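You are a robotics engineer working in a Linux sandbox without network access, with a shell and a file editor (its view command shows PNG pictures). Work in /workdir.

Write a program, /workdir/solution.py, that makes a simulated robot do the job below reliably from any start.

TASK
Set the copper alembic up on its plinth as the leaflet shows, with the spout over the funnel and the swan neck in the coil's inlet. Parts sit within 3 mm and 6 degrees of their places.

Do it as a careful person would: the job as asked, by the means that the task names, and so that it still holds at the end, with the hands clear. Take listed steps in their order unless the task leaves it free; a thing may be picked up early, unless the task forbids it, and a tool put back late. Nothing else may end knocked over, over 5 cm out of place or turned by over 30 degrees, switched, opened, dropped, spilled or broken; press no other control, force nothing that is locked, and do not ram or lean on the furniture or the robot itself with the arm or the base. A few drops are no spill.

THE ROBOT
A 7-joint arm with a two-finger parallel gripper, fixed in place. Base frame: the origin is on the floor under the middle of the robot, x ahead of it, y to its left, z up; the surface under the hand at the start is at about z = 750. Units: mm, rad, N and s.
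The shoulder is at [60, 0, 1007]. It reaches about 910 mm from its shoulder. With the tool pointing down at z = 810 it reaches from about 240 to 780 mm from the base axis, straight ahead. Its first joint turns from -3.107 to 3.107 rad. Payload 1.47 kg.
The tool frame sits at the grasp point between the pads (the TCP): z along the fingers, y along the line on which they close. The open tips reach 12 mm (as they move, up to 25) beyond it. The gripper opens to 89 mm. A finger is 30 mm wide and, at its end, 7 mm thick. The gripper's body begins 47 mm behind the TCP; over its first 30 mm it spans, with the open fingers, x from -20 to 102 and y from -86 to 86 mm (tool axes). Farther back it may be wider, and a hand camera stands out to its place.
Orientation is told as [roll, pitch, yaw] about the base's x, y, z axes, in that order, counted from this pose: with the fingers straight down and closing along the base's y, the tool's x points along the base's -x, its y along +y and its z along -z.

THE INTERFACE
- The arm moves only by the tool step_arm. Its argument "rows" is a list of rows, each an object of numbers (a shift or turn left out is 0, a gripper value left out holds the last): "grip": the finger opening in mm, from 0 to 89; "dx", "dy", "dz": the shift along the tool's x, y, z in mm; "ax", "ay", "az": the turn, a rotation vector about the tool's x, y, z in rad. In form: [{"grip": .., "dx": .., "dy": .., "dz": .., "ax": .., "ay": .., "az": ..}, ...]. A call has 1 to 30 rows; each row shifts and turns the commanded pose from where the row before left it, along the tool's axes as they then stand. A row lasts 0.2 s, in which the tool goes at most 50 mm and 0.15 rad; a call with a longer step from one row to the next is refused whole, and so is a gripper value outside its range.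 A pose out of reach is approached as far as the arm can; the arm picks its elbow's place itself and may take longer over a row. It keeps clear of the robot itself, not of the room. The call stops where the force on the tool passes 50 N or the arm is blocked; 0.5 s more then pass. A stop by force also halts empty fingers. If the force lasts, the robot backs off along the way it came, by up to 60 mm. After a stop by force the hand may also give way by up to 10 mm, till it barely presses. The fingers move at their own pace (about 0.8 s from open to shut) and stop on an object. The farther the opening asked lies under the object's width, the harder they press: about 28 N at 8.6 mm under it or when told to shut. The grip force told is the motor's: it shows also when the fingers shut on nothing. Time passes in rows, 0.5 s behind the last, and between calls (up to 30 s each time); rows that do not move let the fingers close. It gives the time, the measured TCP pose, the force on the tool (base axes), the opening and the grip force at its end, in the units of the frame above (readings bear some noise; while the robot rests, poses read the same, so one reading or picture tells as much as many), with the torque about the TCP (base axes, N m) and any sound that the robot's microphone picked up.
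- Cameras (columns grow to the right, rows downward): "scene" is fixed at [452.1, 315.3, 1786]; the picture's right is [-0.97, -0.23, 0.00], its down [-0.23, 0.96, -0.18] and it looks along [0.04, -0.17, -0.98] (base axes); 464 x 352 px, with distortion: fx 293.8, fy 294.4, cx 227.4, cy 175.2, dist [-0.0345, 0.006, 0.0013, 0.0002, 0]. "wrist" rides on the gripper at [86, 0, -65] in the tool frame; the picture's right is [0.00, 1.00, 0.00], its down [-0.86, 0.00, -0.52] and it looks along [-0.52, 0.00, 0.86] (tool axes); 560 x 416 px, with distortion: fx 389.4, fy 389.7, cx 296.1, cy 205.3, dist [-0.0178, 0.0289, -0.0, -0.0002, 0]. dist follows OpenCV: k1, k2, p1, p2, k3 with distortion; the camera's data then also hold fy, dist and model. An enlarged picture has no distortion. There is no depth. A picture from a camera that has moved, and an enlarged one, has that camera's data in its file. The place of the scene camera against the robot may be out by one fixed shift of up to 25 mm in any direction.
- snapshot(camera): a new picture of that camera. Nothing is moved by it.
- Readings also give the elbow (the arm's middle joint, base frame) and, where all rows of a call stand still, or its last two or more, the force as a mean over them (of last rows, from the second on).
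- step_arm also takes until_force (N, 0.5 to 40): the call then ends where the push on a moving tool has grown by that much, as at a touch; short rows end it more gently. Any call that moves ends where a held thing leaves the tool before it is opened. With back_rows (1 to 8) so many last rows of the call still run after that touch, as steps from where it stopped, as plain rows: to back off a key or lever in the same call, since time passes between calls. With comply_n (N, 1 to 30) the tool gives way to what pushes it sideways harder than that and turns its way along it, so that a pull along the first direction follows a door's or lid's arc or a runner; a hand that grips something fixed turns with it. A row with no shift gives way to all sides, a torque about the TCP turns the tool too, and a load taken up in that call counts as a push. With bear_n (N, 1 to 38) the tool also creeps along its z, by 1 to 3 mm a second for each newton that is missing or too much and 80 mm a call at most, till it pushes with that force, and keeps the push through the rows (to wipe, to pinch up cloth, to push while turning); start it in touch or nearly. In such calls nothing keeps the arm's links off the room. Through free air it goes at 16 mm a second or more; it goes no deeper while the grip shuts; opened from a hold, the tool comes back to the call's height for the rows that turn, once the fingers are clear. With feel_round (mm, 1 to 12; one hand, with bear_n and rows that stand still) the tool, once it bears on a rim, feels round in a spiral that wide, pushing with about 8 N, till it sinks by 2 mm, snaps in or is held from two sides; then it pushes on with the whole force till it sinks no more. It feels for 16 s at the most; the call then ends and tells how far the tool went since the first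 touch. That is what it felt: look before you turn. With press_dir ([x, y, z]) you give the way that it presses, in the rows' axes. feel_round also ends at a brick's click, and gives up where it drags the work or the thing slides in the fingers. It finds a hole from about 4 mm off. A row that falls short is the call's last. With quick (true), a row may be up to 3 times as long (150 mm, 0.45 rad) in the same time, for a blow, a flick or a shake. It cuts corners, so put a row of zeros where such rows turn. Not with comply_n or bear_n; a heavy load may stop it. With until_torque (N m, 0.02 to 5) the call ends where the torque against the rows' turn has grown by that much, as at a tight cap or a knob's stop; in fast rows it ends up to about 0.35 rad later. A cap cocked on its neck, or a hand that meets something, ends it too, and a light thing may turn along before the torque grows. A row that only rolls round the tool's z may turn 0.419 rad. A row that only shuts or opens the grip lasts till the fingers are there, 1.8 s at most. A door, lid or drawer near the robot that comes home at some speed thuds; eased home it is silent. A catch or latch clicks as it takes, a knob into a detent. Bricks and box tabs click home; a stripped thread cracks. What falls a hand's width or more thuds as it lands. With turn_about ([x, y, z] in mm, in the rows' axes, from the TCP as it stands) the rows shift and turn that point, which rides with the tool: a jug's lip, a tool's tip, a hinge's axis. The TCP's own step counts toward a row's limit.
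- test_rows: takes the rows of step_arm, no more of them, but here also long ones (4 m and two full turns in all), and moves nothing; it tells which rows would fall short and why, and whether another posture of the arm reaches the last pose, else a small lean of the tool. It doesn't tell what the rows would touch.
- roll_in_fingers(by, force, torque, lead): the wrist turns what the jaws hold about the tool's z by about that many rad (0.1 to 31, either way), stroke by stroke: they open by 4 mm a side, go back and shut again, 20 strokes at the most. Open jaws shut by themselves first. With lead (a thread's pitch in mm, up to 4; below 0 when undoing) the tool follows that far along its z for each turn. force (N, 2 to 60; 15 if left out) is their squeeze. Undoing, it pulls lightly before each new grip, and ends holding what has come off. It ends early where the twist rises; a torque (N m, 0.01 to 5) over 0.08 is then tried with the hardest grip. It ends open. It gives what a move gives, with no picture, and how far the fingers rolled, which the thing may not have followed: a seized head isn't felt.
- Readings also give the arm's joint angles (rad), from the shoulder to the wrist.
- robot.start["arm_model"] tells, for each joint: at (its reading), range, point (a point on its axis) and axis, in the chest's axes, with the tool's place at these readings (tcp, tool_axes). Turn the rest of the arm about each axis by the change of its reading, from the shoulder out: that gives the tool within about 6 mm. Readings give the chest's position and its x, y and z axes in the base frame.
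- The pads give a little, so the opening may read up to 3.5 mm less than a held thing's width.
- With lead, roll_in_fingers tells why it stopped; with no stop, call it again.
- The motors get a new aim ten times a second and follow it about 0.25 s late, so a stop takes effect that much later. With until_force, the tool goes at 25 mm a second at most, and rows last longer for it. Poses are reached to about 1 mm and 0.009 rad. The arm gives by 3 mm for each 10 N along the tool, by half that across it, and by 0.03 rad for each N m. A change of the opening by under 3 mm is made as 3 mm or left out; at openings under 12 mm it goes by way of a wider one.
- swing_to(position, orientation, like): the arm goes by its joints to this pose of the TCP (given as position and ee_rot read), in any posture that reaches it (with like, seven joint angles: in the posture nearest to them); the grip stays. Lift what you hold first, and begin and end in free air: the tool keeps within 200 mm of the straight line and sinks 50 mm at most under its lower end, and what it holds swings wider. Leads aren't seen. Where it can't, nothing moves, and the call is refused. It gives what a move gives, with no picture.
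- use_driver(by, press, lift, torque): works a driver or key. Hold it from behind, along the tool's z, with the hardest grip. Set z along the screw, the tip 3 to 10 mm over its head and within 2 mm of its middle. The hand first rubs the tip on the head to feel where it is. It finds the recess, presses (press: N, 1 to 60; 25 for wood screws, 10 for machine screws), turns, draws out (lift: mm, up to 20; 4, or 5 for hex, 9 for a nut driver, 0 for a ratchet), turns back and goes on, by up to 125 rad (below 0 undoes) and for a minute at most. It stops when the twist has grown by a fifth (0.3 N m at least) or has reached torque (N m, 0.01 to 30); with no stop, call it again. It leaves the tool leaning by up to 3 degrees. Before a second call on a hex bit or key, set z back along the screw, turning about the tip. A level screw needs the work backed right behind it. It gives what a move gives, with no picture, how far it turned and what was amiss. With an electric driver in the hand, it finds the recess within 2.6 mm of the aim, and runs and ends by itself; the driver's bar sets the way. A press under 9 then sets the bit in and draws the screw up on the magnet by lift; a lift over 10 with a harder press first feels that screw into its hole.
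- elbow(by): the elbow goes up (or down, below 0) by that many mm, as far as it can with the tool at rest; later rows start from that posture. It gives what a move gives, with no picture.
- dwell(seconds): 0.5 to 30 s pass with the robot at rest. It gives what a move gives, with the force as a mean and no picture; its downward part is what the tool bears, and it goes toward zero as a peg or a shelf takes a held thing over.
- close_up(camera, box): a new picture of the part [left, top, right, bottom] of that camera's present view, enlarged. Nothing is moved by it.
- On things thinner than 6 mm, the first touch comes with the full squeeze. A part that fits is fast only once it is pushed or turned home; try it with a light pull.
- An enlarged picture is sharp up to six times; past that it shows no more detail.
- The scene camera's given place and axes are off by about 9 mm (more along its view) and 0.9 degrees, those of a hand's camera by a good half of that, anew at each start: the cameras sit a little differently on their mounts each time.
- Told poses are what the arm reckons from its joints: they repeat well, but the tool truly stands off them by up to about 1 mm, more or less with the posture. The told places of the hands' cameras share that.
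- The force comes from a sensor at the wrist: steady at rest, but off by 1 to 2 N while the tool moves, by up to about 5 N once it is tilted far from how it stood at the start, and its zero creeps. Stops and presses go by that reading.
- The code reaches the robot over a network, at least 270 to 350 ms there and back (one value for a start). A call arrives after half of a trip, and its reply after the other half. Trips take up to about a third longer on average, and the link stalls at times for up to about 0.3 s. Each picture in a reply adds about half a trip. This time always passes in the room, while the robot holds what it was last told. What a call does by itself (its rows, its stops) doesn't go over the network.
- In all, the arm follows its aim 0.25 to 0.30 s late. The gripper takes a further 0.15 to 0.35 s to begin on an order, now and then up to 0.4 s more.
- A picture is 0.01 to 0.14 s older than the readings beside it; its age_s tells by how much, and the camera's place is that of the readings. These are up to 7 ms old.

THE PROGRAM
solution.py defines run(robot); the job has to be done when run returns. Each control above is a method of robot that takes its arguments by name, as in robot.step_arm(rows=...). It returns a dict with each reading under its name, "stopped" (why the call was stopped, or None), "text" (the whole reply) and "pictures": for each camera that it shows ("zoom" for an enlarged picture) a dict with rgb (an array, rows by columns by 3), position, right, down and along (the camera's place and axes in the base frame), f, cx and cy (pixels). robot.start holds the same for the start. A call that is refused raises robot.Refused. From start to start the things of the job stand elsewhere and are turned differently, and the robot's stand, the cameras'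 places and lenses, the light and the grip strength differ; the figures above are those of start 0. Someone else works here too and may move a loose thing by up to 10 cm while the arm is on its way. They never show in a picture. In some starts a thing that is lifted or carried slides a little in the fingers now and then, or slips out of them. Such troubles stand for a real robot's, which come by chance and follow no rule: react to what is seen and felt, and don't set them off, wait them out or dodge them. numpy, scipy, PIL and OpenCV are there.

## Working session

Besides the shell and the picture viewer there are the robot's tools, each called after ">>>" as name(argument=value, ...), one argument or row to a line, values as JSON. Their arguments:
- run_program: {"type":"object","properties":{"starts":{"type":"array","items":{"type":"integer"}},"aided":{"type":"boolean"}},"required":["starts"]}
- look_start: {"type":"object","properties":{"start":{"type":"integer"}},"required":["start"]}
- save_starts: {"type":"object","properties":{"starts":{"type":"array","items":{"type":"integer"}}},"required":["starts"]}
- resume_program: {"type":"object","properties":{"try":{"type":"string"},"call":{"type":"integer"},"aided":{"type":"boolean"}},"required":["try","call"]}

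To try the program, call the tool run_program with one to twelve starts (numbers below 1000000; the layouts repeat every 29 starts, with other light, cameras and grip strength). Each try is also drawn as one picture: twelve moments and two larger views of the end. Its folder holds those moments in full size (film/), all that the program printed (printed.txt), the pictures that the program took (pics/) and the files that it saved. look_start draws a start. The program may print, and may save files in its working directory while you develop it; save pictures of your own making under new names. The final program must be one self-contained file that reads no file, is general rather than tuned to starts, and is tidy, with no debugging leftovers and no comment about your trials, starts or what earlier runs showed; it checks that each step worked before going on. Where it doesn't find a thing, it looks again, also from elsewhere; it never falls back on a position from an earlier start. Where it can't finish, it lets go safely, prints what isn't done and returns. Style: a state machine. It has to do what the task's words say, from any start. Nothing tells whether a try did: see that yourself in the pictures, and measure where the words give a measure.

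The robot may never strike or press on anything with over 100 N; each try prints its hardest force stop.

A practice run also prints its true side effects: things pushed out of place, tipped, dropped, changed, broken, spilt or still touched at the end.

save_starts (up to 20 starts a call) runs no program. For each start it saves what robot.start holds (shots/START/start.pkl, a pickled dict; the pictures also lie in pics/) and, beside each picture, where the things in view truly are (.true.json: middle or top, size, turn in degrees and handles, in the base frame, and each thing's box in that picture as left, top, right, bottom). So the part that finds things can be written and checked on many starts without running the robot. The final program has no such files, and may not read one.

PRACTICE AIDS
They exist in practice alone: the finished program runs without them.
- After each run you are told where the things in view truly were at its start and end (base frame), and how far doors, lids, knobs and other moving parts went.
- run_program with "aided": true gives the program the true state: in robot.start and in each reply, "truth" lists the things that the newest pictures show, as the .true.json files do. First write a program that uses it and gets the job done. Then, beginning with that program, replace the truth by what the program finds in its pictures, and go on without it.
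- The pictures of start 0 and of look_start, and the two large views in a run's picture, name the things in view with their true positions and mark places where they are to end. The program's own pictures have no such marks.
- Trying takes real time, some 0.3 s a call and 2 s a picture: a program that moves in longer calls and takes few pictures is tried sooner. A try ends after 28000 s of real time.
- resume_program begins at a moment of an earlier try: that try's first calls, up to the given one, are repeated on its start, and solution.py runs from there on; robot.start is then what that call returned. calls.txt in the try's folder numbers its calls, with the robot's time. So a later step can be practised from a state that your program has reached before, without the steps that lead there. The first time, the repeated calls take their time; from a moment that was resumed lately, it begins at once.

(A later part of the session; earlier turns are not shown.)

```bash
cd /workdir && cat src/k_scene.py src/j_planning.py
```

```text
# ------------------------------------------------------------------ the scene

HOLDER_DEPTH, PLAY, EASY_COST = 12.0, 0.3, 6.0
SEAT_LIMITS = np.array([3.0, 2.2, 0.08])
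FORMER, STAGE, ANYHOW = range(3)


def rocked(shape, place):
    """The turn in which a shape comes to rest on level ground, rocking on while its middle sinks."""
    skin, turned = shape.fine_skin - shape.skin.mean(0), pose(axes=place[:3, :3])
    corners = skin[ConvexHull(skin).vertices]
    for step in (0.06, 0.02, 0.005):
        rocks = np.array([np.eye(4), *(turn(step * spun[:3, 0]) for spun in spins(24))])
        while k := np.argmax((corners @ (rocks @ turned)[:, 2, :3].T).min(0) + 0.6 * step * (np.arange(25) == 0)):
            turned = rocks[k] @ turned
    return turned


def tipped(shape):
    """Turns about the rim of a round shape's foot from which it safely falls back upright."""
    foot = shape.skin[shape.skin[:, 2] < 0.3, 0].max()
    return [turn(0.55 * np.arctan2(foot, 1.1 * shape.skin[:, 2].mean()) * spun[:3, 1], foot * spun[:3, 0]) for spun in spins(8)]


def nearest_alike(part, seat, place):
    return max(part.alike(seat), key=lambda alike: (alike * place)[:3, :3].sum())


def misfit(part, place, seat):
    """How far a part stands from a seat: sideways, in height and in angle."""
    away = apply(place, part.shape.middle) - apply(seat, part.shape.middle)
    angle = (angle_between(place[:3, 2], seat[:3, 2]) if part.folds == ROUND
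             else np.linalg.norm(turn_between(place, nearest_alike(part, seat, place))))
    return np.hypot(*away[:2]), abs(away[2]), angle


class Scene:
    """Where the board, the plinth, the leaflet and the parts were last seen."""

    def __init__(self, board, plinth):
        self.board, self.plinth, self.leaflet, self.places = board, plinth, None, {}
        self.seatings = Counter()

    def seat(self, part):
        return self.plinth @ part.seat

    def fits(self, part, lenience):
        return part.name in self.places and (misfit(part, self.places[part.name], self.seat(part)) < lenience * SEAT_LIMITS).all()

    def seated(self, part):
        """Whether a part is on its seat, or so nearly that taking it up again would not help."""
        return (self.fits(part, 1.5 if self.seatings[part.name] > 1 else 1) or self.fits(part, 3)
                and any(part.name in other.bearers and self.fits(other, 2) for other in PARTS.values()))

    def near_seat(self, part, place):
        return np.less(misfit(part, place, self.seat(part))[:2], (12, part.sink + 12)).all()

    def to_do(self):
        return [part for part in PARTS.values() if not self.seated(part)]

    def things(self, without=None):
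        leaflet = (UNSEEN, self.board) if self.leaflet is None else (LEAFLET, self.leaflet)
        return [leaflet, (PLINTH, self.plinth), (HOLDERS, self.board),
                *((PARTS[name].shape, place) for name, place in self.places.items() if PARTS[name] is not without)]

    def space(self, without=None):
        return Space(self.board, self.things(without))

    def register(self, views, without):
        """Move the plinth and all that is on it to where the pictures show it and the seated parts."""
        things = [(PLINTH, self.plinth), *((part.shape, self.places[part.name]) for part in PARTS.values()
                                           if part is not without and self.seated(part))]
        motion = fit_group(views, things, self.seat(without)[:3, 3], self.things(without)[3:])[0]
        self.places.update({name: motion @ place for name, place in self.places.items() if self.near_seat(PARTS[name], place)})
        self.plinth = motion @ self.plinth

    def borne(self, part):
        """The motion that takes a part's seat to where its bearers stand, less what their play can make up."""
        wanted, found = [], []
        for bearer in map(PARTS.get, part.bearers):
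            mouth = bearer.shape.skin[:, 2].max() * Z
            wanted.append(apply(self.seat(bearer), mouth))
            away = (apply(self.places[bearer.name], mouth) - wanted[-1]) * (1, 1, 0)
            found.append(wanted[-1] + unit(away) * max(0, np.linalg.norm(away) - PLAY))
        motion = pose(found[0] - wanted[0]) if found else np.eye(4)
        if len(found) > 1:
            motion = motion @ turn(aligning(*((b - a) * (1, 1, 0) for a, b in (wanted, found))), wanted[0])
            motion = pose((found[1] - apply(motion, wanted[1])) * (0.25, 0.25, 0)) @ motion
        return motion

    def when_due(self, part):
        """The scene as it will be when it is a part's turn."""
        later = copy.deepcopy(self)
        for earlier in itertools.takewhile(lambda other: other is not part, self.to_do()):
            later.places[earlier.name] = self.seat(earlier)
        return later

    def source(self, holds):
        part, place = holds.part, self.places[holds.part.name]
        rise = part.sink + part.covers if self.near_seat(part, place) else HOLDER_DEPTH
        return Rest(holds, place, self.space(part), rise=rise)

    def destination(self, holds):
        part = holds.part
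        return Rest(holds, self.seat(part), self.space(part), part.sink, part.sink + part.covers)

    def free_spots(self, part, space, count):
        """Roomy spots on the mat, within easy reach and not far from a part."""
        spots = ground_grid(self.board, (-300, -150), (300, 70), 15, MAT_Z).reshape(-1, 3)
        room = cKDTree(space.cloud[len(space.rim):, :2]).query(spots[:, :2])[0] - min(part.shape.radius, 50)
        far = (0.12 * np.abs(np.hypot(*spots[:, :2].T) - 480)
               + 0.04 * np.linalg.norm(spots - self.places[part.name][:3, 3], axis=1))
        merit = np.where(room > 12, np.minimum(room, 70) - far, -np.inf)
        for _ in range(count):
            if merit.max() > -np.inf:
                best = spots[merit.argmax()]
                merit[np.linalg.norm(spots - best, axis=1) < 120] = -np.inf
                yield best

    def stages(self, holds, space, anyhow=False):
        """Rests at which a part can be put down to be taken in another way; anyhow: on the mat, even if it topples."""
        def laid(spot, turned, final=None):
            return Rest(holds, settled(self.board, part.shape, pose(spot - apply(turned, part.shape.middle)) @ turned),
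                        space, final=final)

        part, rests = holds.part, []
        now = pose(axes=self.places[part.name][:3, :3])
        sides = [(lying, steady) for lying, apt in ((now, now[2, 2] > -0.8), (turn(-1.65 * Y), now[2, 2] < -0.3))
                 if apt and (steady := rocked(part.shape, lying))[2, 2] < 0.8]
        for spot in self.free_spots(part, space, 2):
            upright = [laid(spot, spun) for spun in spins(1 if part.folds > 1 else 8) if part.stands or anyhow]
            rests += upright
            rests += [laid(spot, spun @ lying, laid(spot, spun @ steady)) for lying, steady in sides for spun in spins(8)]
            rests += [Rest(holds, settled(self.board, part.shape, rest.places[0] @ tip), space, final=rest)
                      for rest in upright if sides and part.folds > 1 for tip in tipped(part.shape)]
        rests += [Rest(holds, self.board @ seat, space, HOLDER_DEPTH, HOLDER_DEPTH) for seat in part.holder if not anyhow]
        return [rest for rest in rests if space.load_room(part.shape, raised(rest.places[0], rest.rise + 6)) > 4]

    def plan(self, part):
        """The next transfer that brings a part towards its seat, or None."""
        for spare in (False, True):
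            holds = all_holds(part.name, spare)
            ends = [self.source(holds), self.destination(holds)]
            transfer = first_transfer(ends)
            if transfer is None or transfer.cost > EASY_COST:
                transfer = first_transfer(ends + self.stages(holds, self.space(part)))
            if transfer:
                return transfer

    def blocker(self, part):
        """A loose part without which a part could be taken, or None."""
        for other in self.to_do():
            if other is not part and other.name in self.places:
                cleared = copy.deepcopy(self)
                if np.linalg.norm((cleared.places.pop(other.name) - self.places[part.name])[:3, 3]) < 170 and cleared.plan(part):
                    return other

    def plan_ahead(self, part):
        """A transfer that puts a part aside now, to where it can be reached when it is due, or None."""
        holds, later = all_holds(part.name, False), self.when_due(part)
        space = Space(self.board, self.things(part) + later.things(part))
        return first_transfer([self.source(holds), later.destination(holds), *self.stages(holds, space)], direct=False)

    def landing(self, part, transfer, hold, resort):
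        """A transfer for a part that is in the hand, or None.

        From a given resort on, it tries the former target, then the stages, and at last the bare mat.
        """
        holds, space = Holds(part, [(hold, transfer.width, 0.0, (0,))], least_room=1.0), self.space(part)
        former = Rest(holds, transfer.target, space, transfer.goal.sink, transfer.goal.rise)
        goal = (resort <= FORMER and cheapest([former]) or resort <= STAGE and cheapest(self.stages(holds, space))
                or cheapest(self.stages(holds, space, anyhow=True)))
        return goal and replace(transfer, hold=hold, target=goal.spun(0), goal=goal)
# ------------------------------------------------------------ planning grasps

BACK_OFF, LIFT, SLACK, GROUND_ROOM, TRANSFER_COST = 42.0, 25.0, 12.0, 0.7, 2.5


def blindness(part, tool, width):
    """How little the hand's camera would show of the worst slide of a part between the pads."""
    eye = apply(tool, CAMERA[:3, 3])
    rows = part.shape.edges(eye, 3.0)
    points = apply(inverse(tool), rows[:, :3])
    sight = apply(inverse(CAMERA), points)
    shown = (np.abs(sight[:, :2]) < sight[:, 2:] * (0.65, 0.5)).all(1) & ~hand(width).hides(points, CAMERA[:3, 3])
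    across = unit(np.cross(rows[:, 3:6], rows[:, :3] - eye)) @ tool[:3, :3]
    slopes = np.c_[across[:, [0, 2]], np.cross(points, across)[:, 1] / part.shape.radius]
    if any(part.play):
        rolls = np.cross(unit(part.grips[0].line), rows[:, :3] - part.grips[0].middle) @ tool[:3, :3]
        slopes = np.c_[slopes, (rolls * across).sum(1) / (4 * part.shape.radius)]
    edge_on = part.flat * max(0, 1 - abs(eye[1]) / 40)
    return 0.3 / (0.3 + np.linalg.eigvalsh(slopes[shown].T @ slopes[shown])[0]) + 0.6 * edge_on


class Holds:
    """Ways to hold a part: tool poses in its frame, with their widths and costs.

    Holds that differ only by a small shift are of one kind.
    """

    def __init__(self, part, ways, least_room=2.0):
        self.part, self.least_room, self.sure = part, least_room, set()
        self.tools, self.widths, self.costs, kinds = map(np.array, zip(*sorted(ways, key=lambda way: way[2])))
        _, self.typical, self.kinds = np.unique(kinds, axis=0, return_index=True, return_inverse=True)

    def confirm(self, k):
        """Reckon a hold's cost with the part's whole shape; tell whether that was done before."""
        if k in self.sure:
            return True
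        self.sure.add(k)
        points, width = apply(inverse(self.tools[k]), self.part.shape.fine_skin), self.widths[k]
        if not hand(width + 1.5).room(points) or any(hand(width + SLACK).room(points + back * Z) < 3.5
                                                     for back in (0, 12, 24, 36)):
            self.costs[k] = np.inf
        else:
            self.costs[k] += blindness(self.part, self.tools[k], width)
        return False


@cache
def all_holds(name, spare):
    """A part's holds; those with a long line of contact in the middle of the pads cost least."""
    part, ways = PARTS[name], []
    for number, grip in enumerate(grip for grip in part.grips if spare or not grip.spare):
        line, across, tip = unit(grip.line), unit(grip.across), fingertip(grip.width)
        contact = grip.middle + np.outer(np.linspace(-grip.half, grip.half, 41), line)
        square = pose(grip.middle, np.c_[np.cross(line, across), across, -line])
        turns = spins(grip.sides, line, grip.middle)[:ROUND // part.folds]
        for (k, lean), depth, aside in itertools.product(enumerate(spins(36, Y)), (0, 2.7, 6, 9, 13, 18), (0, -6, 6, -11, 11)):
            tool = square @ lean @ shift(aside, 0, depth - tip)
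            x, _, z = apply(inverse(tool), contact).T
            length = 2 * grip.half * np.mean((np.abs(x) < 13.5) & (z < tip - 1.5) & (z > tip - 30))
            if length > 3:
                cost = grip.cost + 5 / min(length, 16) + 0.015 * abs(aside) + 0.01 * abs(depth - 9)
                ways += [(spun, grip.width, cost + 0.4 * (1 + spun[2, 2]), (number, k, m)) for m, spun in enumerate(turns @ tool)]
    return Holds(part, ways)


def squeeze(room):
    return 3 / np.clip(room, 0.1, 12)


class Rest:
    """A pose at which a part rests, and what each hold costs there: a guess at first, till it is confirmed.

    The part fits sink mm deep into what bears it, and is free rise mm above its rest.
    From an unsteady rest it sinks into a final one when it is let go.
    """

    def __init__(self, holds, place, space, sink=0.0, rise=0.0, final=None):
        self.holds, self.sink, self.rise, self.final = holds, sink, rise, final or self
        self.places, self.sure, self.wide = holds.part.alike(place), set(), space
        tools = self.places @ holds.tools[holds.typical, None]
        strains, which = np.full(tools.shape[:2], np.inf), tools[..., 2, 2] < 0.1
        strains[which] = self.strain(tools[which], -0.1)[0]
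        lowest = np.array([(hand(width + SLACK).corners @ spun[:, 2, :3].T).min(0)
                           for width, spun in zip(holds.widths[holds.typical], tools)])
        skin = apply(place, holds.part.shape.skin)
        room = holds.tools[:, :, 3] @ self.places[:, 2].T + lowest[holds.kinds] - (skin[:, 2] - space.above_ground(skin)).min()
        self.costs = np.where(room > GROUND_ROOM, strains[holds.kinds] + squeeze(room), np.inf)
        self.best, self.risk = self.costs.min(1), 1.5 * np.linalg.norm(turn_between(place, self.final.places[0]))

    @cached_property
    def space(self):
        return self.wide.around(apply(self.places[0], self.holds.part.grips[0].middle))

    def stations(self, tool):
        """The tool at the part, backed off from it, and with the part lifted."""
        return np.stack([tool, tool @ shift(0, 0, -BACK_OFF), raised(tool, self.rise + LIFT)], -3)

    def strain(self, tools, least):
        """What it costs the arm to work at tool poses, and where its joints are then."""
        joints, room, links = solve_arm(self.stations(tools))
        room = room.reshape(-1, 3).min(1)
        return np.where(room > least, np.maximum(0, 0.5 - room) + np.abs(joints[::3, [4, 6]]) @ (0.15, 0.05), np.inf), links

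    def spun(self, k):
        """Of the poses that are all the same to the part, the best for a hold."""
        return self.places[self.costs[k].argmin()]

    def cost(self, tool, width):
        there, back, up = self.stations(tool)
        least, space, room = self.holds.least_room, self.space, np.inf
        for station, gap, spare in ((there, width + SLACK, 0), (there, width, 0), (back, width + SLACK, 4), (up, width, 2),
                                    ((there + back) / 2, width + SLACK, 0)):
            room = min(room, space.hand_room(station, gap) - spare)
            if room <= least:
                return np.inf
        strain, links = self.strain(tool, 0.03)
        room = min(room, min(map(space.arm_room, links)) - 5)
        ground = space.above_ground(apply(there, np.r_[hand(width).corners[:8], hand(width + SLACK).corners])).min()
        return strain[0] + squeeze(min(room, ground)) if room > least and ground > GROUND_ROOM else np.inf

    def confirm(self, k):
        """Reckon a hold's cost with all that stands round it; tell whether that was done before."""
        at = k, self.costs[k].argmin()
        if at in self.sure:
            return True
        self.sure.add(at)
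        self.costs[at] = self.cost(self.spun(k) @ self.holds.tools[k], self.holds.widths[k])
        self.best[k] = self.costs[k].min()
        return False


@dataclass
class Transfer:
    """The first move of a plan: a hold, the part's pose before and after, and the whole plan's cost."""
    hold: np.ndarray
    width: float
    source: np.ndarray
    lift: float
    target: np.ndarray
    goal: Rest
    cost: float


def first_transfer(rests, direct=True):
    """The first step of the best way to bring a part from the first rest to the second, by way of any others."""
    holds = rests[0].holds

    def through(a, b):
        return TRANSFER_COST + holds.costs + rests[a].final.best + rests[b].best + rests[b].risk

    def measure(a, b):
        while True:
            costs = through(a, b)
            k = costs.argmin()
            if costs[k] == np.inf or (holds.confirm(k) and rests[a].final.confirm(k) and rests[b].confirm(k)):
                chosen[a, b] = k
                return costs[k]

    chosen, nodes = {}, range(len(rests))
    lengths = np.array([[through(a, b).min() for b in nodes] for a in nodes])
    if not direct:
        lengths[0, 1] = np.inf
    way = shortest_way(lengths, measure)
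    if not way:
        return None
    k, goal = chosen[way[0]], rests[way[0][1]]
    source = rests[0].places[0]
    spin = inverse(source) @ rests[0].spun(k)
    return Transfer(spin @ holds.tools[k], holds.widths[k], source, rests[0].rise + LIFT, goal.spun(k) @ inverse(spin), goal,
                    sum(lengths[pair] for pair in way))


def cheapest(rests):
    """The rest at which a part is best put down with its only hold, or None."""
    while rests:
        rest = min(rests, key=lambda option: option.best[0] + option.risk)
        if rest.best[0] == np.inf:
            return None
        if rest.confirm(0):
            return rest
```

```bash
cd /workdir && cat src/d_fitting.py src/h_board.py src/a_geometry.py
```

```text
# -------------------------------------------------------------- edge fitting


class View:
    """A picture without distortion and the pose of its camera."""

    def __init__(self, picture, mount=np.eye(4)):
        self.f, self.centre = picture["f"], np.array([picture["cx"], picture["cy"]])
        self.rgb = picture["rgb"]
        if "dist" in picture:
            told = np.array([[self.f, 0, self.centre[0]], [0, picture["fy"], self.centre[1]], [0, 0, 1]])
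            ideal = told.copy()
            ideal[1, 1] = self.f
            maps = cv2.initUndistortRectifyMap(told, np.array(picture["dist"], float), None, ideal,
                                               self.rgb.shape[1::-1], cv2.CV_32FC1)
            self.rgb = cv2.remap(self.rgb, *maps, cv2.INTER_CUBIC, borderMode=cv2.BORDER_REPLICATE)
        axes = Rotation.from_matrix(np.c_[picture["right"], picture["down"], picture["along"]])
        self.told = pose(picture["position"], axes.as_matrix())
        self.pose = self.told @ mount
        self.size = np.array(self.rgb.shape[1::-1])
        self.screens = []

    @cached_property
    def tones(self):
        return cv2.GaussianBlur(np.sqrt(self.rgb.astype(np.float32) + 12), (0, 0), 0.8)

    def pixels(self, local):
        return self.centre + self.f * local[..., :2] / np.maximum(local[..., 2:], 1e-3)

    def project(self, points):
        return self.pixels(apply(inverse(self.pose), points))

    def covers(self, pixels, border=2):
        return ((pixels > border) & (pixels < self.size - 1 - border)).all(-1)

    def rays(self, pixels):
        flat = (np.asarray(pixels, float) - self.centre) / self.f
        return np.concatenate([flat, np.ones_like(flat[..., :1])], -1) @ self.pose[:3, :3].T

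    def screened(self, points, others=()):
        """Which points the hand or the given (shape, pose) pairs hide."""
        hidden = np.zeros(len(points), bool)
        for shape, place in [*((s, self.pose @ p) for s, p in self.screens), *others]:
            back, live = inverse(place), ~hidden
            hidden[live] = shape.hides(apply(back, points[live]), apply(back, self.pose[:3, 3]))
        return hidden


def sample(image, pixels):
    pixels = pixels.astype(np.float32)
    return cv2.remap(image, pixels[..., 0], pixels[..., 1], cv2.INTER_LINEAR,
                     borderMode=cv2.BORDER_REPLICATE)


def visible_edges(view, shape, place, spacing, others=()):
    rows = shape.edges(apply(inverse(place), view.pose[:3, 3]), spacing)
    rows = rows[view.covers(view.project(apply(place, rows[:, :3])), 4)]
    return rows[~view.screened(apply(place, rows[:, :3]), others)]


def edginess(view, shape, place, slides):
    """How much of a shape's outline lies on edges of a picture, for each of some small slides."""
    rows, middle = visible_edges(view, shape, place, 2.5), apply(place, shape.middle)
    if not len(rows):
        return 0.0
    points = view.project(apply(place, rows[:, :3]))
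    across = unit(view.project(apply(place, rows[:, :3] + 0.1 * rows[:, 3:6])) - points)[:, ::-1] * (1, -1)
    points = points + (view.project(middle + slides) - view.project(middle))[:, None]
    step = ((sample(view.tones, points + across) - sample(view.tones, points - across)) ** 2).sum(-1) / 4
    return step / (step + Match.FAINT ** 2) @ rows[:, 6] / rows[:, 6].sum()


class Match:
    """The picture's edges that lie within reach of a shape's edges."""

    PEAKS, FAINT = 5, 0.22

    def __init__(self, view, rows, relative, reach):
        self.view, self.points, self.weights = view, rows[:, :3], rows[:, 6]
        local = apply(relative, self.points)
        self.origin = view.pixels(local)
        self.scale = view.f / np.median(local[:, 2])
        along = view.pixels(local + 0.1 * rows[:, 3:6] @ relative[:3, :3].T) - self.origin
        self.weights = self.weights * np.minimum(1, np.linalg.norm(along, axis=1) / (0.07 * self.scale))
        along = unit(along)
        self.across = along[:, ::-1] * (1, -1)
        span = int(np.ceil(reach * self.scale)) + 3
        steps = np.arange(-span, span + 1)
        line = self.origin[:, None] + steps[:, None] * self.across[:, None]
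        strips = [sample(view.tones, line + k * along[:, None]) for k in (-1.5, 0, 1.5)]
        tones = sum(strips) / 3
        slope = np.linalg.norm(tones[:, 2:] - tones[:, :-2], axis=-1) / 2
        lengthwise = np.linalg.norm(strips[2] - strips[0], axis=-1)[:, 2:-2] / 3
        left, mid, right = slope[:, :-2], slope[:, 1:-1], slope[:, 2:]
        offsets = steps[2:-2] + 0.5 * (left - right) / np.minimum(left + right - 2 * mid, -1e-6)
        strength = np.maximum(mid - 1.5 * lengthwise, 0) ** 2
        strength = strength / (strength + self.FAINT ** 2)
        strength *= (mid > left) & (mid >= right) & view.covers(line[:, 2:-2])
        best = np.argsort(-strength * np.exp(-0.5 * (steps[2:-2] / span) ** 2), axis=1)[:, :self.PEAKS]
        self.strength = np.take_along_axis(strength, best, 1)
        self.offsets = np.where(self.strength > 0, np.take_along_axis(offsets, best, 1), 0)

    def travel(self, relative):
        """How far each point has gone across its edge, in pixels."""
        return ((self.view.pixels(apply(relative, self.points)) - self.origin) * self.across).sum(1)

    def pull(self, relative, blur):
        """Each point's wanted move in mm, its weight and its support."""
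        miss = (self.offsets - self.travel(relative)[:, None]) / self.scale
        width = max(blur, 0.7 / self.scale)
        votes = self.strength * np.exp(-0.5 * (miss / width) ** 2)
        total = votes.sum(1)
        return ((votes * miss).sum(1) / (total + 1e-9), self.weights * total / (total + 0.3) / width ** 2,
                votes.max(1))


@dataclass
class Fit:
    values: np.ndarray
    support: float
    count: float
    spread: np.ndarray


def fit_edges(pairs, poses_of, leeway, blurs, spacing, others=()):
    """Find the values at which shapes best lie on the edges of pictures.

    pairs lists (view, shape); poses_of(values) gives a (camera pose, shape
    pose) for each. leeway is each value's prior spread about zero, and blurs
    are the ever finer distances in mm over which edges attract.
    """
    leeway = np.asarray(leeway, float)
    values, normal = np.zeros(len(leeway)), np.diag(leeway ** -2.0)

    def relatives(v):
        return [inverse(camera) @ place for camera, place in poses_of(v)]

    for blur in blurs:
        matches = {}
        for k, ((view, shape), (camera, place)) in enumerate(zip(pairs, poses_of(values))):
            rows = visible_edges(view, shape, view.pose @ inverse(camera) @ place, spacing,
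                                 [other for other in others if other[0] is not shape])
            if len(rows) > 5:
                matches[k] = Match(view, rows, inverse(camera) @ place, 3 * blur)
        if not matches:
            return Fit(values, 0.0, 0.0, leeway)
        now = relatives(values)
        moved = [relatives(values + 1e-4 * e) for e in np.eye(len(values))]
        slopes = {k: np.array([m.travel(r[k]) - m.travel(now[k]) for r in moved]).T / (1e-4 * m.scale)
                  for k, m in matches.items()}
        for _ in range(6):
            normal, force = np.diag(leeway ** -2.0), -values / leeway ** 2
            for k, match in matches.items():
                miss, weight, _ = match.pull(now[k], blur)
                weighted = slopes[k].T * weight * spacing / 8
                normal += weighted @ slopes[k]
                force += weighted @ miss
            values = values + 1.4 * np.linalg.solve(normal, force)
            now = relatives(values)
    count = sum(m.weights.sum() for m in matches.values())
    support = sum(m.weights @ m.pull(now[k], blurs[-1])[2] for k, m in matches.items())
    return Fit(values, support / count, count * spacing, np.sqrt(np.diag(np.linalg.inv(normal))))


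def fit_pose(views, shape, guess, leeway, blurs, spacing=1.5, others=(), about=None):
    """Refine a pose; leeway holds three shifts and three turns in outer axes, about the middle or a point."""
    about = apply(guess, shape.middle) if about is None else about

    def poses_of(values):
        place = nudge(values, about) @ guess
        return [(view.pose, place) for view in views]

    fit = fit_edges([(view, shape) for view in views], poses_of, leeway, blurs, spacing, others)
    return nudge(fit.values, about) @ guess, fit


def fit_group(views, things, about, others):
    """The small shift and level turn about a point that brings (shape, pose) pairs onto the pictures' edges."""
    def motion(values):
        return nudge([*values[:3], 0, 0, values[3]], about)

    def poses_of(values):
        moved = motion(values)
        return [(view.pose, moved @ place) for view in views for _, place in things]

    fit = fit_edges([(view, shape) for view in views for shape, _ in things], poses_of, (1, 1, 0.6, 0.002),
                    (1.5, 0.8, 0.4), 2.0, others)
    return motion(fit.values), fit


def fit_spoke(view, place):
    """Turn the coil about its axis till its spoke lies on a bright streak of a picture."""
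    places = place @ spins(360)
    red = sample(view.tones, view.project([apply(turned, SPOKE) for turned in places]))[..., 0].mean(1)
    streak = 2 * red - np.roll(red, 25) - np.roll(red, -25)
    return places[sum(np.roll(streak, k) for k in range(-5, 6)).argmax()]


def fit_spout(views, place):
    """Turn the bucket about its axis till its spout lies on a yellow streak between two edges."""
    places, scores = place @ spins(180), 0
    for view in views:
        pixels = view.project([apply(turned, SPOUT.solids[0].stations(1.5)[0][3:20]) for turned in places])
        yellow = np.log(sample(view.tones, pixels)) @ (0, 1, -1)
        streak = (yellow - np.maximum(np.roll(yellow, 6, 0), np.roll(yellow, -6, 0))).mean(1)
        edges = np.hstack([edginess(view, SPOUT, turned, np.zeros((1, 3))) for turned in places])
        scores += np.maximum(streak, 0) * edges ** 2
    return places[scores.argmax()]


def facing(dial, eye):
    """The cosine of the angle between a dial's axis and the way to an eye."""
    return dial[:3, 2] @ unit(eye - dial[:3, 3])


def tick_contrast(view, dial):
    """How strongly the dial's sixteenths of a turn are marked on the side that a picture shows."""
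    angles, depth = np.linspace(-2.3, 2.3, 120), 6.2 * np.sign(facing(dial, view.pose[:3, 3]))
    rings = [np.c_[r * np.sin(angles), r * np.cos(angles), 0 * angles + depth] for r in (9.5, 10.5, 11.5)]
    tones = sample(view.tones, view.project(apply(dial, rings))).mean(-1)
    ripple = (tones / tones.mean() - 1) * np.hanning(len(angles))
    return np.abs(ripple @ np.exp(16j * angles)).max() / len(angles)
# ---------------------------------------------------------- finding the board

TABLE_HEIGHT = 750.0


def ground_grid(frame, low, high, cell, z):
    """The points of a level grid in a frame, as rows (y) by columns (x)."""
    xs, ys = np.meshgrid(np.arange(low[0], high[0], cell), np.arange(low[1], high[1], cell))
    return apply(frame, np.stack([xs, ys, np.full_like(xs, z)], -1))


def greenness(rgb):
    """How green each pixel is, counted from the greenest stretch so that a colour cast does not matter."""
    logs = np.log(cv2.GaussianBlur(rgb, (0, 0), 1.0).astype(np.float32) + 6)
    green = logs[..., 1] - logs[..., 0]
    return np.clip(green - np.percentile(green, 95).astype(np.float32) + 0.2, -0.3, 0.3)


def spot_plinth(view):
    """The plinth's pose from one picture, as a dark slab on the green mat, or None."""
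    cell, frame = 3.0, shift(*view.pose[:2, 3], TABLE_HEIGHT - TABLE_Z)
    green, best = greenness(view.rgb), (-np.inf, None)
    stamp = np.full((51, 111), 1 / (51 * 111 - 33 * 93), np.float32)
    stamp[9:-9, 9:-9] = -1 / (33 * 93)
    for angle in np.arange(0, np.pi, 0.06):
        grid = ground_grid(frame @ turn(angle * Z), (-650, -650), (650, 650), cell, 0)
        pixels = view.project(grid)
        score = cv2.filter2D(sample(green, pixels) * view.covers(pixels), -1, stamp)
        if score.max() > best[0]:
            best = score.max(), pose(grid.reshape(-1, 3)[score.argmax()]) @ turn(angle * Z)
    fits = [fit_pose([view], PLINTH, best[1] @ turn(flip * Z), (8, 8, 6, 0.01, 0.01, 0.04), (5, 3, 1.5, 1), 3.0)
            for flip in (0, np.pi)]
    place, fit = max(fits, key=lambda found: found[1].support)
    return place if best[0] > 0.2 and fit.support > 0.4 else None


def calibrate(views, guess):
    """The camera's seat on its mount and the poses of the board and the plinth."""
    def solution(values):
        plinth = guess @ nudge(values[6:12])
        return nudge(values[:6]), plinth @ nudge([*values[12:14], 0, 0, 0, values[14]]), plinth

    def poses_of(values):
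        mount, board, plinth = solution(values)
        return [(view.told @ mount, plinth if shape is PLINTH else board) for view, shape in pairs]

    pairs = list(itertools.product(views, (PLINTH, MAT_SHEET, HOLDERS)))
    leeway = (4, 4, 7, 0.01, 0.01, 0.01, 8, 8, 4, 0.002, 0.002, 0.02, 1, 1, 0.005)
    fit = fit_edges(pairs, poses_of, leeway, (7, 4, 2.5, 1.5, 0.8, 0.5, 0.4), 4.0)
    return *solution(fit.values), fit
import copy
import itertools
from collections import Counter
from contextlib import suppress
from dataclasses import dataclass, replace
from functools import cache, cached_property

import cv2
import numpy as np
from scipy.optimize import linear_sum_assignment
from scipy.sparse.csgraph import dijkstra
from scipy.spatial import ConvexHull, cKDTree
from scipy.spatial.transform import Rotation


# ------------------------------------------------------------------ geometry
# A pose is a 4 x 4 matrix. Lengths are in mm, angles in rad.

X, Y, Z = np.eye(3)


def unit(v):
    v = np.asarray(v, float)
    return v / np.maximum(np.linalg.norm(v, axis=-1, keepdims=True), 1e-12)


def pose(place=(0, 0, 0), axes=np.eye(3)):
    matrix = np.eye(4)
    matrix[:3, :3], matrix[:3, 3] = axes, place
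    return matrix


def shift(x, y, z):
    return pose((x, y, z))


def raised(p, height):
    return shift(0, 0, height) @ p


def turn(vector, about=(0, 0, 0)):
    """The turn by a rotation vector about a point."""
    axes = cv2.Rodrigues(np.asarray(vector, float))[0]
    return pose(about - axes @ about, axes)


def spins(count, axis=Z, about=(0, 0, 0)):
    """Even steps of a full turn about an axis."""
    return np.array([turn(2 * np.pi * k / count * axis, about) for k in range(count)])


def inverse(p):
    return pose(-p[:3, :3].T @ p[:3, 3], p[:3, :3].T)


def apply(p, points):
    return np.asarray(points, float) @ p[:3, :3].T + p[:3, 3]


def nudge(step, about=(0, 0, 0)):
    """The motion by three shifts and a rotation vector."""
    return pose(step[:3]) @ turn(step[3:6], about)


def turn_between(a, b):
    """The rotation vector, in outer axes, that takes pose a to pose b."""
    return Rotation.from_matrix(b[:3, :3] @ a[:3, :3].T).as_rotvec()


def angle_between(a, b):
    return float(np.arccos(np.clip(unit(a) @ unit(b), -1, 1)))


def aligning(a, b):
    """The shortest rotation vector that takes direction a to direction b."""
    axis = np.cross(a, b)
    if np.linalg.norm(axis) < 1e-9:
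        axis = np.cross(a, X if abs(a[0]) < 0.9 else Y)
    return unit(axis) * angle_between(a, b)


def heading(angle):
    return np.array([np.cos(angle), np.sin(angle), 0.0])


def blend(a, b, share):
    axes = turn(share * turn_between(a, b))[:3, :3] @ a[:3, :3]
    return pose(a[:3, 3] + share * (b[:3, 3] - a[:3, 3]), axes)


def spaced(length, spacing):
    """Fractions that split a length into even pieces, at their middles."""
    count = max(1, round(length / spacing))
    return (np.arange(count) + 0.5) / count
```

```bash
cd /workdir && cat dev/hooks.py dev/build.py dev/ed.py dev/sum.sh; cat /tmp/sw.py /tmp/b.py; cat dev/t_plan.py; nproc
```

```text
# ---- development hooks (never part of the final program)
import time as _time, pickle as _pickle, os as _os, traceback as _tb, sys as _sys
np.set_printoptions(precision=2, suppress=True, linewidth=220)
_LOG=open('log.txt','w'); _T0=_time.process_time(); _N=[0]; _JOB=[None]; _VIEWS=[]; _FITS=[]
def _log(*a):
    j=_JOB[0]; t=j.arm.reading['time_s'] if j else 0
    _LOG.write(f"{t:6.1f} #{_N[0]} "+' '.join(map(str,a))+'\n');_LOG.flush()
def _name(shape):
    for n,p in PARTS.items():
        if p.shape is shape: return n
    return {id(PLINTH):'plinth',id(HOLDERS):'holders',id(LEAFLET):'leaflet'}.get(id(shape),'?')
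_look=Arm.look
def _look2(self):
    v=_look(self); v.number=len(_VIEWS); _VIEWS.append((cv2.imencode('.jpg',v.rgb,[cv2.IMWRITE_JPEG_QUALITY,97])[1],v.f,v.centre,v.told)); return v
_NAMES={'spirit burner':'burner','copper boiler':'boiler','copper column':'column','petal sieve':'sieve','onion helmet':'helmet','cooler pedestal':'pedestal','receiver phial':'phial','phial funnel':'funnel','cooling bucket':'bucket','cooling coil':'coil','swan neck pipe':'swan neck','dial thermometer':'thermometer'}
_TRUE={}
def _truth(r):
    t=r.get('truth') or []
    if isinstance(t,dict): t=[x for v in t.values() for x in v]
    j=_JOB[0]
    for x in t:
        n=_NAMES.get(x['name'],x['name']);c=np.array(x.get('centre') or x.get('top'),float)
        mine=j and j.part and j.part.name==n and j.grasped is not None
        if n in _TRUE and not mine and not _TRUE[n][3] and (np.linalg.norm(c-_TRUE[n][0])>2.5 or abs((x.get('tilt') or 0)-_TRUE[n][2])>4):
            _log(f"   MOVED {n} {_TRUE[n][0]} y{_TRUE[n][1]} t{_TRUE[n][2]} -> {c} y{x.get('yaw')} t{x.get('tilt')} (last seen {_TRUE[n][4]:.0f}) tcp{np.array(j.arm.reading['position'])}")
        _TRUE[n]=(c,x.get('yaw'),x.get('tilt') or 0,mine,j.arm.reading['time_s'] if j else 0)
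class _Spy:
    def __init__(s,robot): s.r=robot; s.n=0; _truth(robot.start)
    def __getattr__(s,k):
        f=getattr(s.r,k)
        if k in('start','Refused'): return f
        def call(**a):
            r=f(**a); s.n+=1; _N[0]=s.n
            if k=='snapshot': _truth(r)
            for w in ('thud','click','crack','sound'):
                if w in r['text']: _log('   SOUND',r['text'][max(0,r['text'].index(w)-60):][:160].replace('\n',' | ')); break
            return r
        return call
def _terr(n,pl):
    if n not in _TRUE or pl is None: return ''
    c,y,t=_TRUE[n][:3]
    return f"truth{c} y{y} t{t} err{apply(pl,PARTS[n].shape.middle)-c} myyaw{np.degrees(np.arctan2(pl[1,0],pl[0,0])):.0f} mytilt{np.degrees(angle_between(pl[:3,2],Z)):.0f}"
_print=print
def print(*a,**k):
    if 'file' not in k: _log('   PRINT',*a)
    _print(*a,**k)
_tc=tick_contrast
def tick_contrast(v,d):
    r=_tc(v,d);_log(f"   ticks v{v.number} {1000*r:.1f} cos {facing(d,v.pose[:3,3]):.2f}");return r
_find=Survey.find
def _find2(self,parts,st):
    r=_find(self,parts,st);_log('   found',[v.number for v in self.views],[(s.part.name,round(float(s.score),2),'?'*s.doubtful) for s in r] if len(parts)>1 else [(s.part.name,round(float(s.score),2),s.middle,_terr(s.part.name,s.place)) for s in r]);return r
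Survey.find=_find2
Arm.look=_look2
_fit=fit_pose
def fit_pose(views,shape,guess,leeway,blurs,spacing=1.5,others=(),about=None):
    place,fit=_fit(views,shape,guess,leeway,blurs,spacing,others,about)
    f=_sys._getframe(1); chain=[]
    while f and len(chain)<4: chain.append(f.f_code.co_name); f=f.f_back
    if not {'judge','<lambda>','spot_plinth'}&set(chain) and spacing!=3.0:
        k=len(_FITS)
        _FITS.append(dict(chain=chain,name=_name(shape),guess=guess,place=place,leeway=leeway,blurs=blurs,about=about,support=fit.support,
            views=[(v.number,v.pose,[(_name(s) if isinstance(s,Shape) else float(2*s.blocks[0,0,1]),p) for s,p in v.screens]) for v in views],others=[(_name(s),p) for s,p in others]))
        _log(f"   fit{k} {[c for c in chain if c not in('refit','fitted','<listcomp>')][0]:16s}{_name(shape):11s} v{[v.number for v in views]} sup {fit.support:.2f} n {fit.count:4.0f} d{fit.values[:3]} r{np.degrees(fit.values[3:])}")
    return place,fit
_feel=Arm.feel
def _feel2(self,tool,force,stride=1.0):
    f0=np.array(self.reading['ft_force']);t0=np.array(self.reading['torque'])
    r=_feel(self,tool,force,stride)
    _log(f"   feel touched={r} left{tool_of(self.reading)[:3,3]-tool[:3,3]} df{np.array(self.reading['ft_force'])-f0} {'' if not r or 'as much as was asked' in self.reading['stopped'] else self.reading['stopped']}")
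    return r
Arm.feel=_feel2
_step=Arm.step
def _step2(self,poses,**o):
    r=_step(self,poses,**o)
    if not r and not o: _log('   STOP',self.reading['text'][:400])
    return r
Arm.step=_step2
_grip=Arm.grip
def _grip2(self,o):
    before=self.opening;z=self.reading['position'][2];_grip(self,o)
    if o==0 or before==0: _log(f"   grip {o} gap {self.gap} force {self.reading['gripper_force']} f{np.array(self.reading['ft_force'])} dz {self.reading['position'][2]-z:.1f} q{np.array(self.reading['joint angles'])}")
Arm.grip=_grip2
_sw=Arm.swing
def _sw2(self,tool):
    t0=self.reading['time_s'];q0=np.array(self.reading['joint angles']);_sw(self,tool);q=np.array(self.reading['joint angles'])
    dq=q-solve_arm(tool)[0][0];e=self.aim[:3,3]-tool[:3,3]
    if _VERBOSE or np.abs(dq).max()>.15 or np.linalg.norm(e)>3 or self.reading['stopped']: _log(f"   swing {self.reading['time_s']-t0:.1f}s move {np.abs(q-q0).max():.2f} dq{dq} e{e} {self.reading['stopped']}")
Arm.swing=_sw2
_VERBOSE=False
_lal=Job.look_at_load; _INH=[None]
def _lal2(self,leeway,**k):
    try: return _lal(self,leeway,**k)
    finally:
        n=self.part.name
        if n in _TRUE and self.grasped is not None:
            c,y,t=_TRUE[n][:3];pl=self.arm.aim@self.grasped;loc=apply(inverse(self.arm.aim),c)
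            e=apply(inverse(self.arm.aim),apply(pl,self.part.shape.middle))-loc;mt=np.degrees(angle_between(pl[:3,2],Z))
            if _INH[0] and _INH[0][0] is self.transfer.source and np.linalg.norm(loc-_INH[0][1])>2: _log(f"   SLID {n} in tool frame {loc-_INH[0][1]} down={-self.arm.aim[2,:3]} gap {self.arm.gap} truth{c} t{t}")
            _INH[0]=(self.transfer.source,loc)
            if np.linalg.norm(e)>2.2 or abs(mt-t)>2: _log(f"   LOADERR {n} e(tool){e} tilt mine {mt:.1f} true {t}")
Job.look_at_load=_lal2
_fg=fit_group
def fit_group(views,things,about,others):
    m,fit=_fg(views,things,about,others);k=len(_FITS)
    _FITS.append(dict(chain=['group'],name=[_name(s) for s,_ in things],place=[m@p for _,p in things],guess=[p for _,p in things],about=about,support=fit.support,
            views=[(v.number,v.pose,[(_name(s) if isinstance(s,Shape) else float(2*s.blocks[0,0,1]),p) for s,p in v.screens]) for v in views],others=[(_name(s),p) for s,p in others]))
    _log(f"   fit{k} group {len(things)} v{[v.number for v in views]} sup {fit.support:.2f} n {fit.count:4.0f} d{fit.values[:3]} r{np.degrees(fit.values[3]):.2f} sd{fit.spread[:3]}")
    return m,fit
def _wrap(name):
    fn=getattr(Job,name)
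    def state(self,*a):
        _JOB[0]=self; name=='choose' or _log(name.upper(),self.part.name if self.part else '')
        try: r=fn(self,*a)
        except Exception as e:
            _log('   !!',repr(e)); raise
        t=self.transfer
        if r and r.__name__=='grasp':
            lean=lambda p:round(np.degrees(angle_between((p@t.hold)[:3,2],-Z)))
            _log(f"   plan cost {t.cost:.1f} w{t.width} lean {lean(t.source)}>{lean(t.target)} src{t.source[:3,3]} tilt {np.degrees(angle_between(t.source[:3,2],Z)):.0f} dst{t.target[:3,3]} tcp{t.hold[:3,3]}")
        if name=='inspect': _log('   seen',_terr(self.part.name,self.scene.places.get(self.part.name)))
        if name=='check':
            p=self.part;pl=self.scene.places.get(p.name)
            if pl is not None: _log(f"   placed off{apply(inverse(self.scene.seat(p)),pl[:3,3])} misfit{np.array(misfit(p,pl,self.scene.seat(p)))*(1,1,57.3)}",_terr(p.name,pl))
        if name=='survey':
            _log('   mount',self.arm.mount[:3,3],'plinth',self.scene.plinth[:3,3],'missing',[n for n in PARTS if n not in self.scene.places],self.awkward)
        return r
    state.__name__=name; setattr(Job,name,state)
for _n in 'find_plinth survey search choose inspect grasp carry insert release check recover make_room review finish give_up'.split():
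    if hasattr(Job,_n): _wrap(_n)
_run=run
def run(robot):
    try: _run(_Spy(robot))
    except Exception:
        _log(_tb.format_exc()); _print(_tb.format_exc()[-150:])
    j=_JOB[0]
    _pickle.dump(dict(views=_VIEWS,fits=_FITS,mount=j.arm.mount,
        scene=j.scene and (j.scene.board,j.scene.plinth,j.scene.leaflet,j.scene.places)),open('out.pkl','wb'))
    _log('END cpu',round(_time.process_time()-_T0),'rss',__import__('resource').getrusage(0).ru_maxrss//1024)
    if _TRUE and j.scene:
        pc,py=_TRUE['walnut plinth'][:2];P=pose((pc[0],pc[1],773))@turn(np.radians(py)*Z);out=[]
        for n,p in PARTS.items():
            c,y,t=_TRUE[n][:3];m=p.shape.middle*(0,0,1) if p.folds>1 or n in('coil','thermometer') else p.shape.middle
            d=np.linalg.norm(c-apply(P@p.seat,m));a=0 if p.folds==24 else (y-py+180/p.folds)%(360/p.folds)-180/p.folds
            out.append(f"{n[:4]} {d:.1f}"+(f"/{a:.0f}" if p.folds<24 else '')+(f" t{t}" if t>1 else ''))
        _log('FINAL',' '.join(out))
import sys,glob,os
letters=sys.argv[1];out='\n\n'.join(open(f).read() for f in sorted(glob.glob('/workdir/src/*.py')) if os.path.basename(f)[0] in letters)
for f in sys.argv[2:]: out+='\n\n'+open(f).read()
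open('/workdir/solution.py','w').write(out)
def sub(f,a,b,n=1):
    f=f if '/' in f else __import__('glob').glob(f'/workdir/src/{f}_*.py')[0]
    s=open(f).read(); assert s.count(a)>=1,(f,a); open(f,'w').write(s.replace(a,b) if n==0 else s.replace(a,b,n))
def between(f,a,b,new):
    """replace from the start of a up to (not including) b"""
    f=f if '/' in f else __import__('glob').glob(f'/workdir/src/{f}_*.py')[0]
    s=open(f).read(); i=s.index(a); j=s.index(b,i+1) if b else len(s); open(f,'w').write(s[:i]+new+s[j:])
#!/bin/sh
# sh dev/sum.sh RUNNO
for d in /workdir/runs/$1_start*; do echo "== $(basename $d)"; grep "DROP\|MOVED\|SOUND\|PRINT\|SLID\|LOADERR\|FINAL\|STOP\|Error" $d/log.txt | grep -v "alembic is set" | cut -c1-${2:-190} | head -${3:-14}; done
import sys; sys.path.insert(0,'/workdir/dev')
from show import *
O=loadrun('027_start1023');b,p,l,pl=O['scene']
tool=lambda n:O['views'][n][3]@inverse(CAMERA)
q=np.array([0.95,0.72,-1.16,2.41,-0.16,0.46,1.79])
print(tool_at(q),tool(125),solve_arm(tool(125))[0],solve_arm(tool(126))[0],solve_arm(tool(127))[0],tool(127))
sp=Space(b,[(HOLDERS,b)])
for j in np.linspace(q,solve_arm(tool(127))[0][0],12):
    t=tool_at(j);print(t[:3,3],round(sp.above_ground(apply(t,hand(40).corners)).min()),round(sp.hand_room(t,40)))
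print(tool_at(np.array([1.253,-0.651,-0.642,2.066,-0.374,1.62,-2.443]))[:3,3])
import sys; sys.path.insert(0,'/workdir/dev')
from env import *; load(globals(),'abcdefghijk')
O=pickle.load(open('/workdir/runs/024_start206/out.pkl','rb'));b,p,l,pl=O['scene'];S=Scene(b,p);S.leaflet=l;S.places=pl
part=PARTS['burner'];print(apply(inverse(b),pl['burner'][:3,3]),pl['burner'],apply(inverse(b),l[:3,3]))
for spare in (False,True):
    H=all_holds('burner',spare);R=S.source(H);print('finite',np.isfinite(R.best).sum(),len(R.best))
    ok=[]
    for k in np.argsort(R.best+H.costs)[:3000]:
        if not np.isfinite(R.best[k]): break
        H.confirm(k)
        while not R.confirm(k) and np.isfinite(R.best[k]): pass
        if np.isfinite(R.best[k]+H.costs[k]): ok.append(k)
    print(len(ok),[(round(np.degrees(angle_between(H.tools[k][:3,2],-Z))),round(np.degrees(angle_between((R.spun(k)@H.tools[k])[:3,2],-Z)))) for k in ok][:40])
    st=S.stages(H,S.space(part));print(len(st),[(np.round(r.places[0][2,2],2),np.round(r.final.places[0][2,2],2),np.isfinite(r.best[ok]).sum()) for r in st])
    break
import sys; sys.path.insert(0,'/workdir/dev')
from env import *; load(globals(),'abcdefghijk')
L=pickle.load(open('dev/layouts.pkl','rb'))
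def lean(t): return int(round(np.degrees(angle_between(t[:3,2],-Z))))
for k in [int(a) for a in sys.argv[1:]] or L:
    board,places=L[k];line=[];t0=time.time()
    S=Scene(board,board);S.places=dict(places);S.leaflet=board@shift(150,200,TABLE_Z)
    worry={}
    for part in S.to_do():
        t=S.when_due(part).plan(part)
        c=np.inf if t is None else t.cost
        if c>EASY_COST: worry[part.name]=c
    line.append(f"[{time.time()-t0:.0f}s "+str({n[:4]:round(float(c),1) for n,c in worry.items()})+']')
    for it in range(25):
        if not S.to_do(): break
        t=None
        for n,c in list(worry.items()):
            if PARTS[n] is S.to_do()[0]: del worry[n];continue
            e=S.plan_ahead(PARTS[n])
            if e: del worry[n]
            if e and e.cost<c-.7: t=e;part=PARTS[n];line.append('EARLY');break
        if t is None: part=S.to_do()[0];t=S.plan(part)
        n=part.name
        if t is None: line.append(f"{n[:4]} NONE");S.places[n]=S.seat(part);continue
        S.places[n]=t.goal.final.places[0]@inverse(t.goal.places[0])@t.target
        if t.cost>4.4 or not S.seated(part) or n=='thermometer': line.append(f"{n[:4]} {t.cost:.1f} w{t.width:.0f} {lean(t.source@t.hold)}>{lean(t.target@t.hold)}"+('' if S.seated(part) else ' holder' if t.goal.sink else ' mat'))
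    print(k,round(board[0,3]),f"{time.time()-t0:.0f}s",'|'.join(line),flush=True)
2
```

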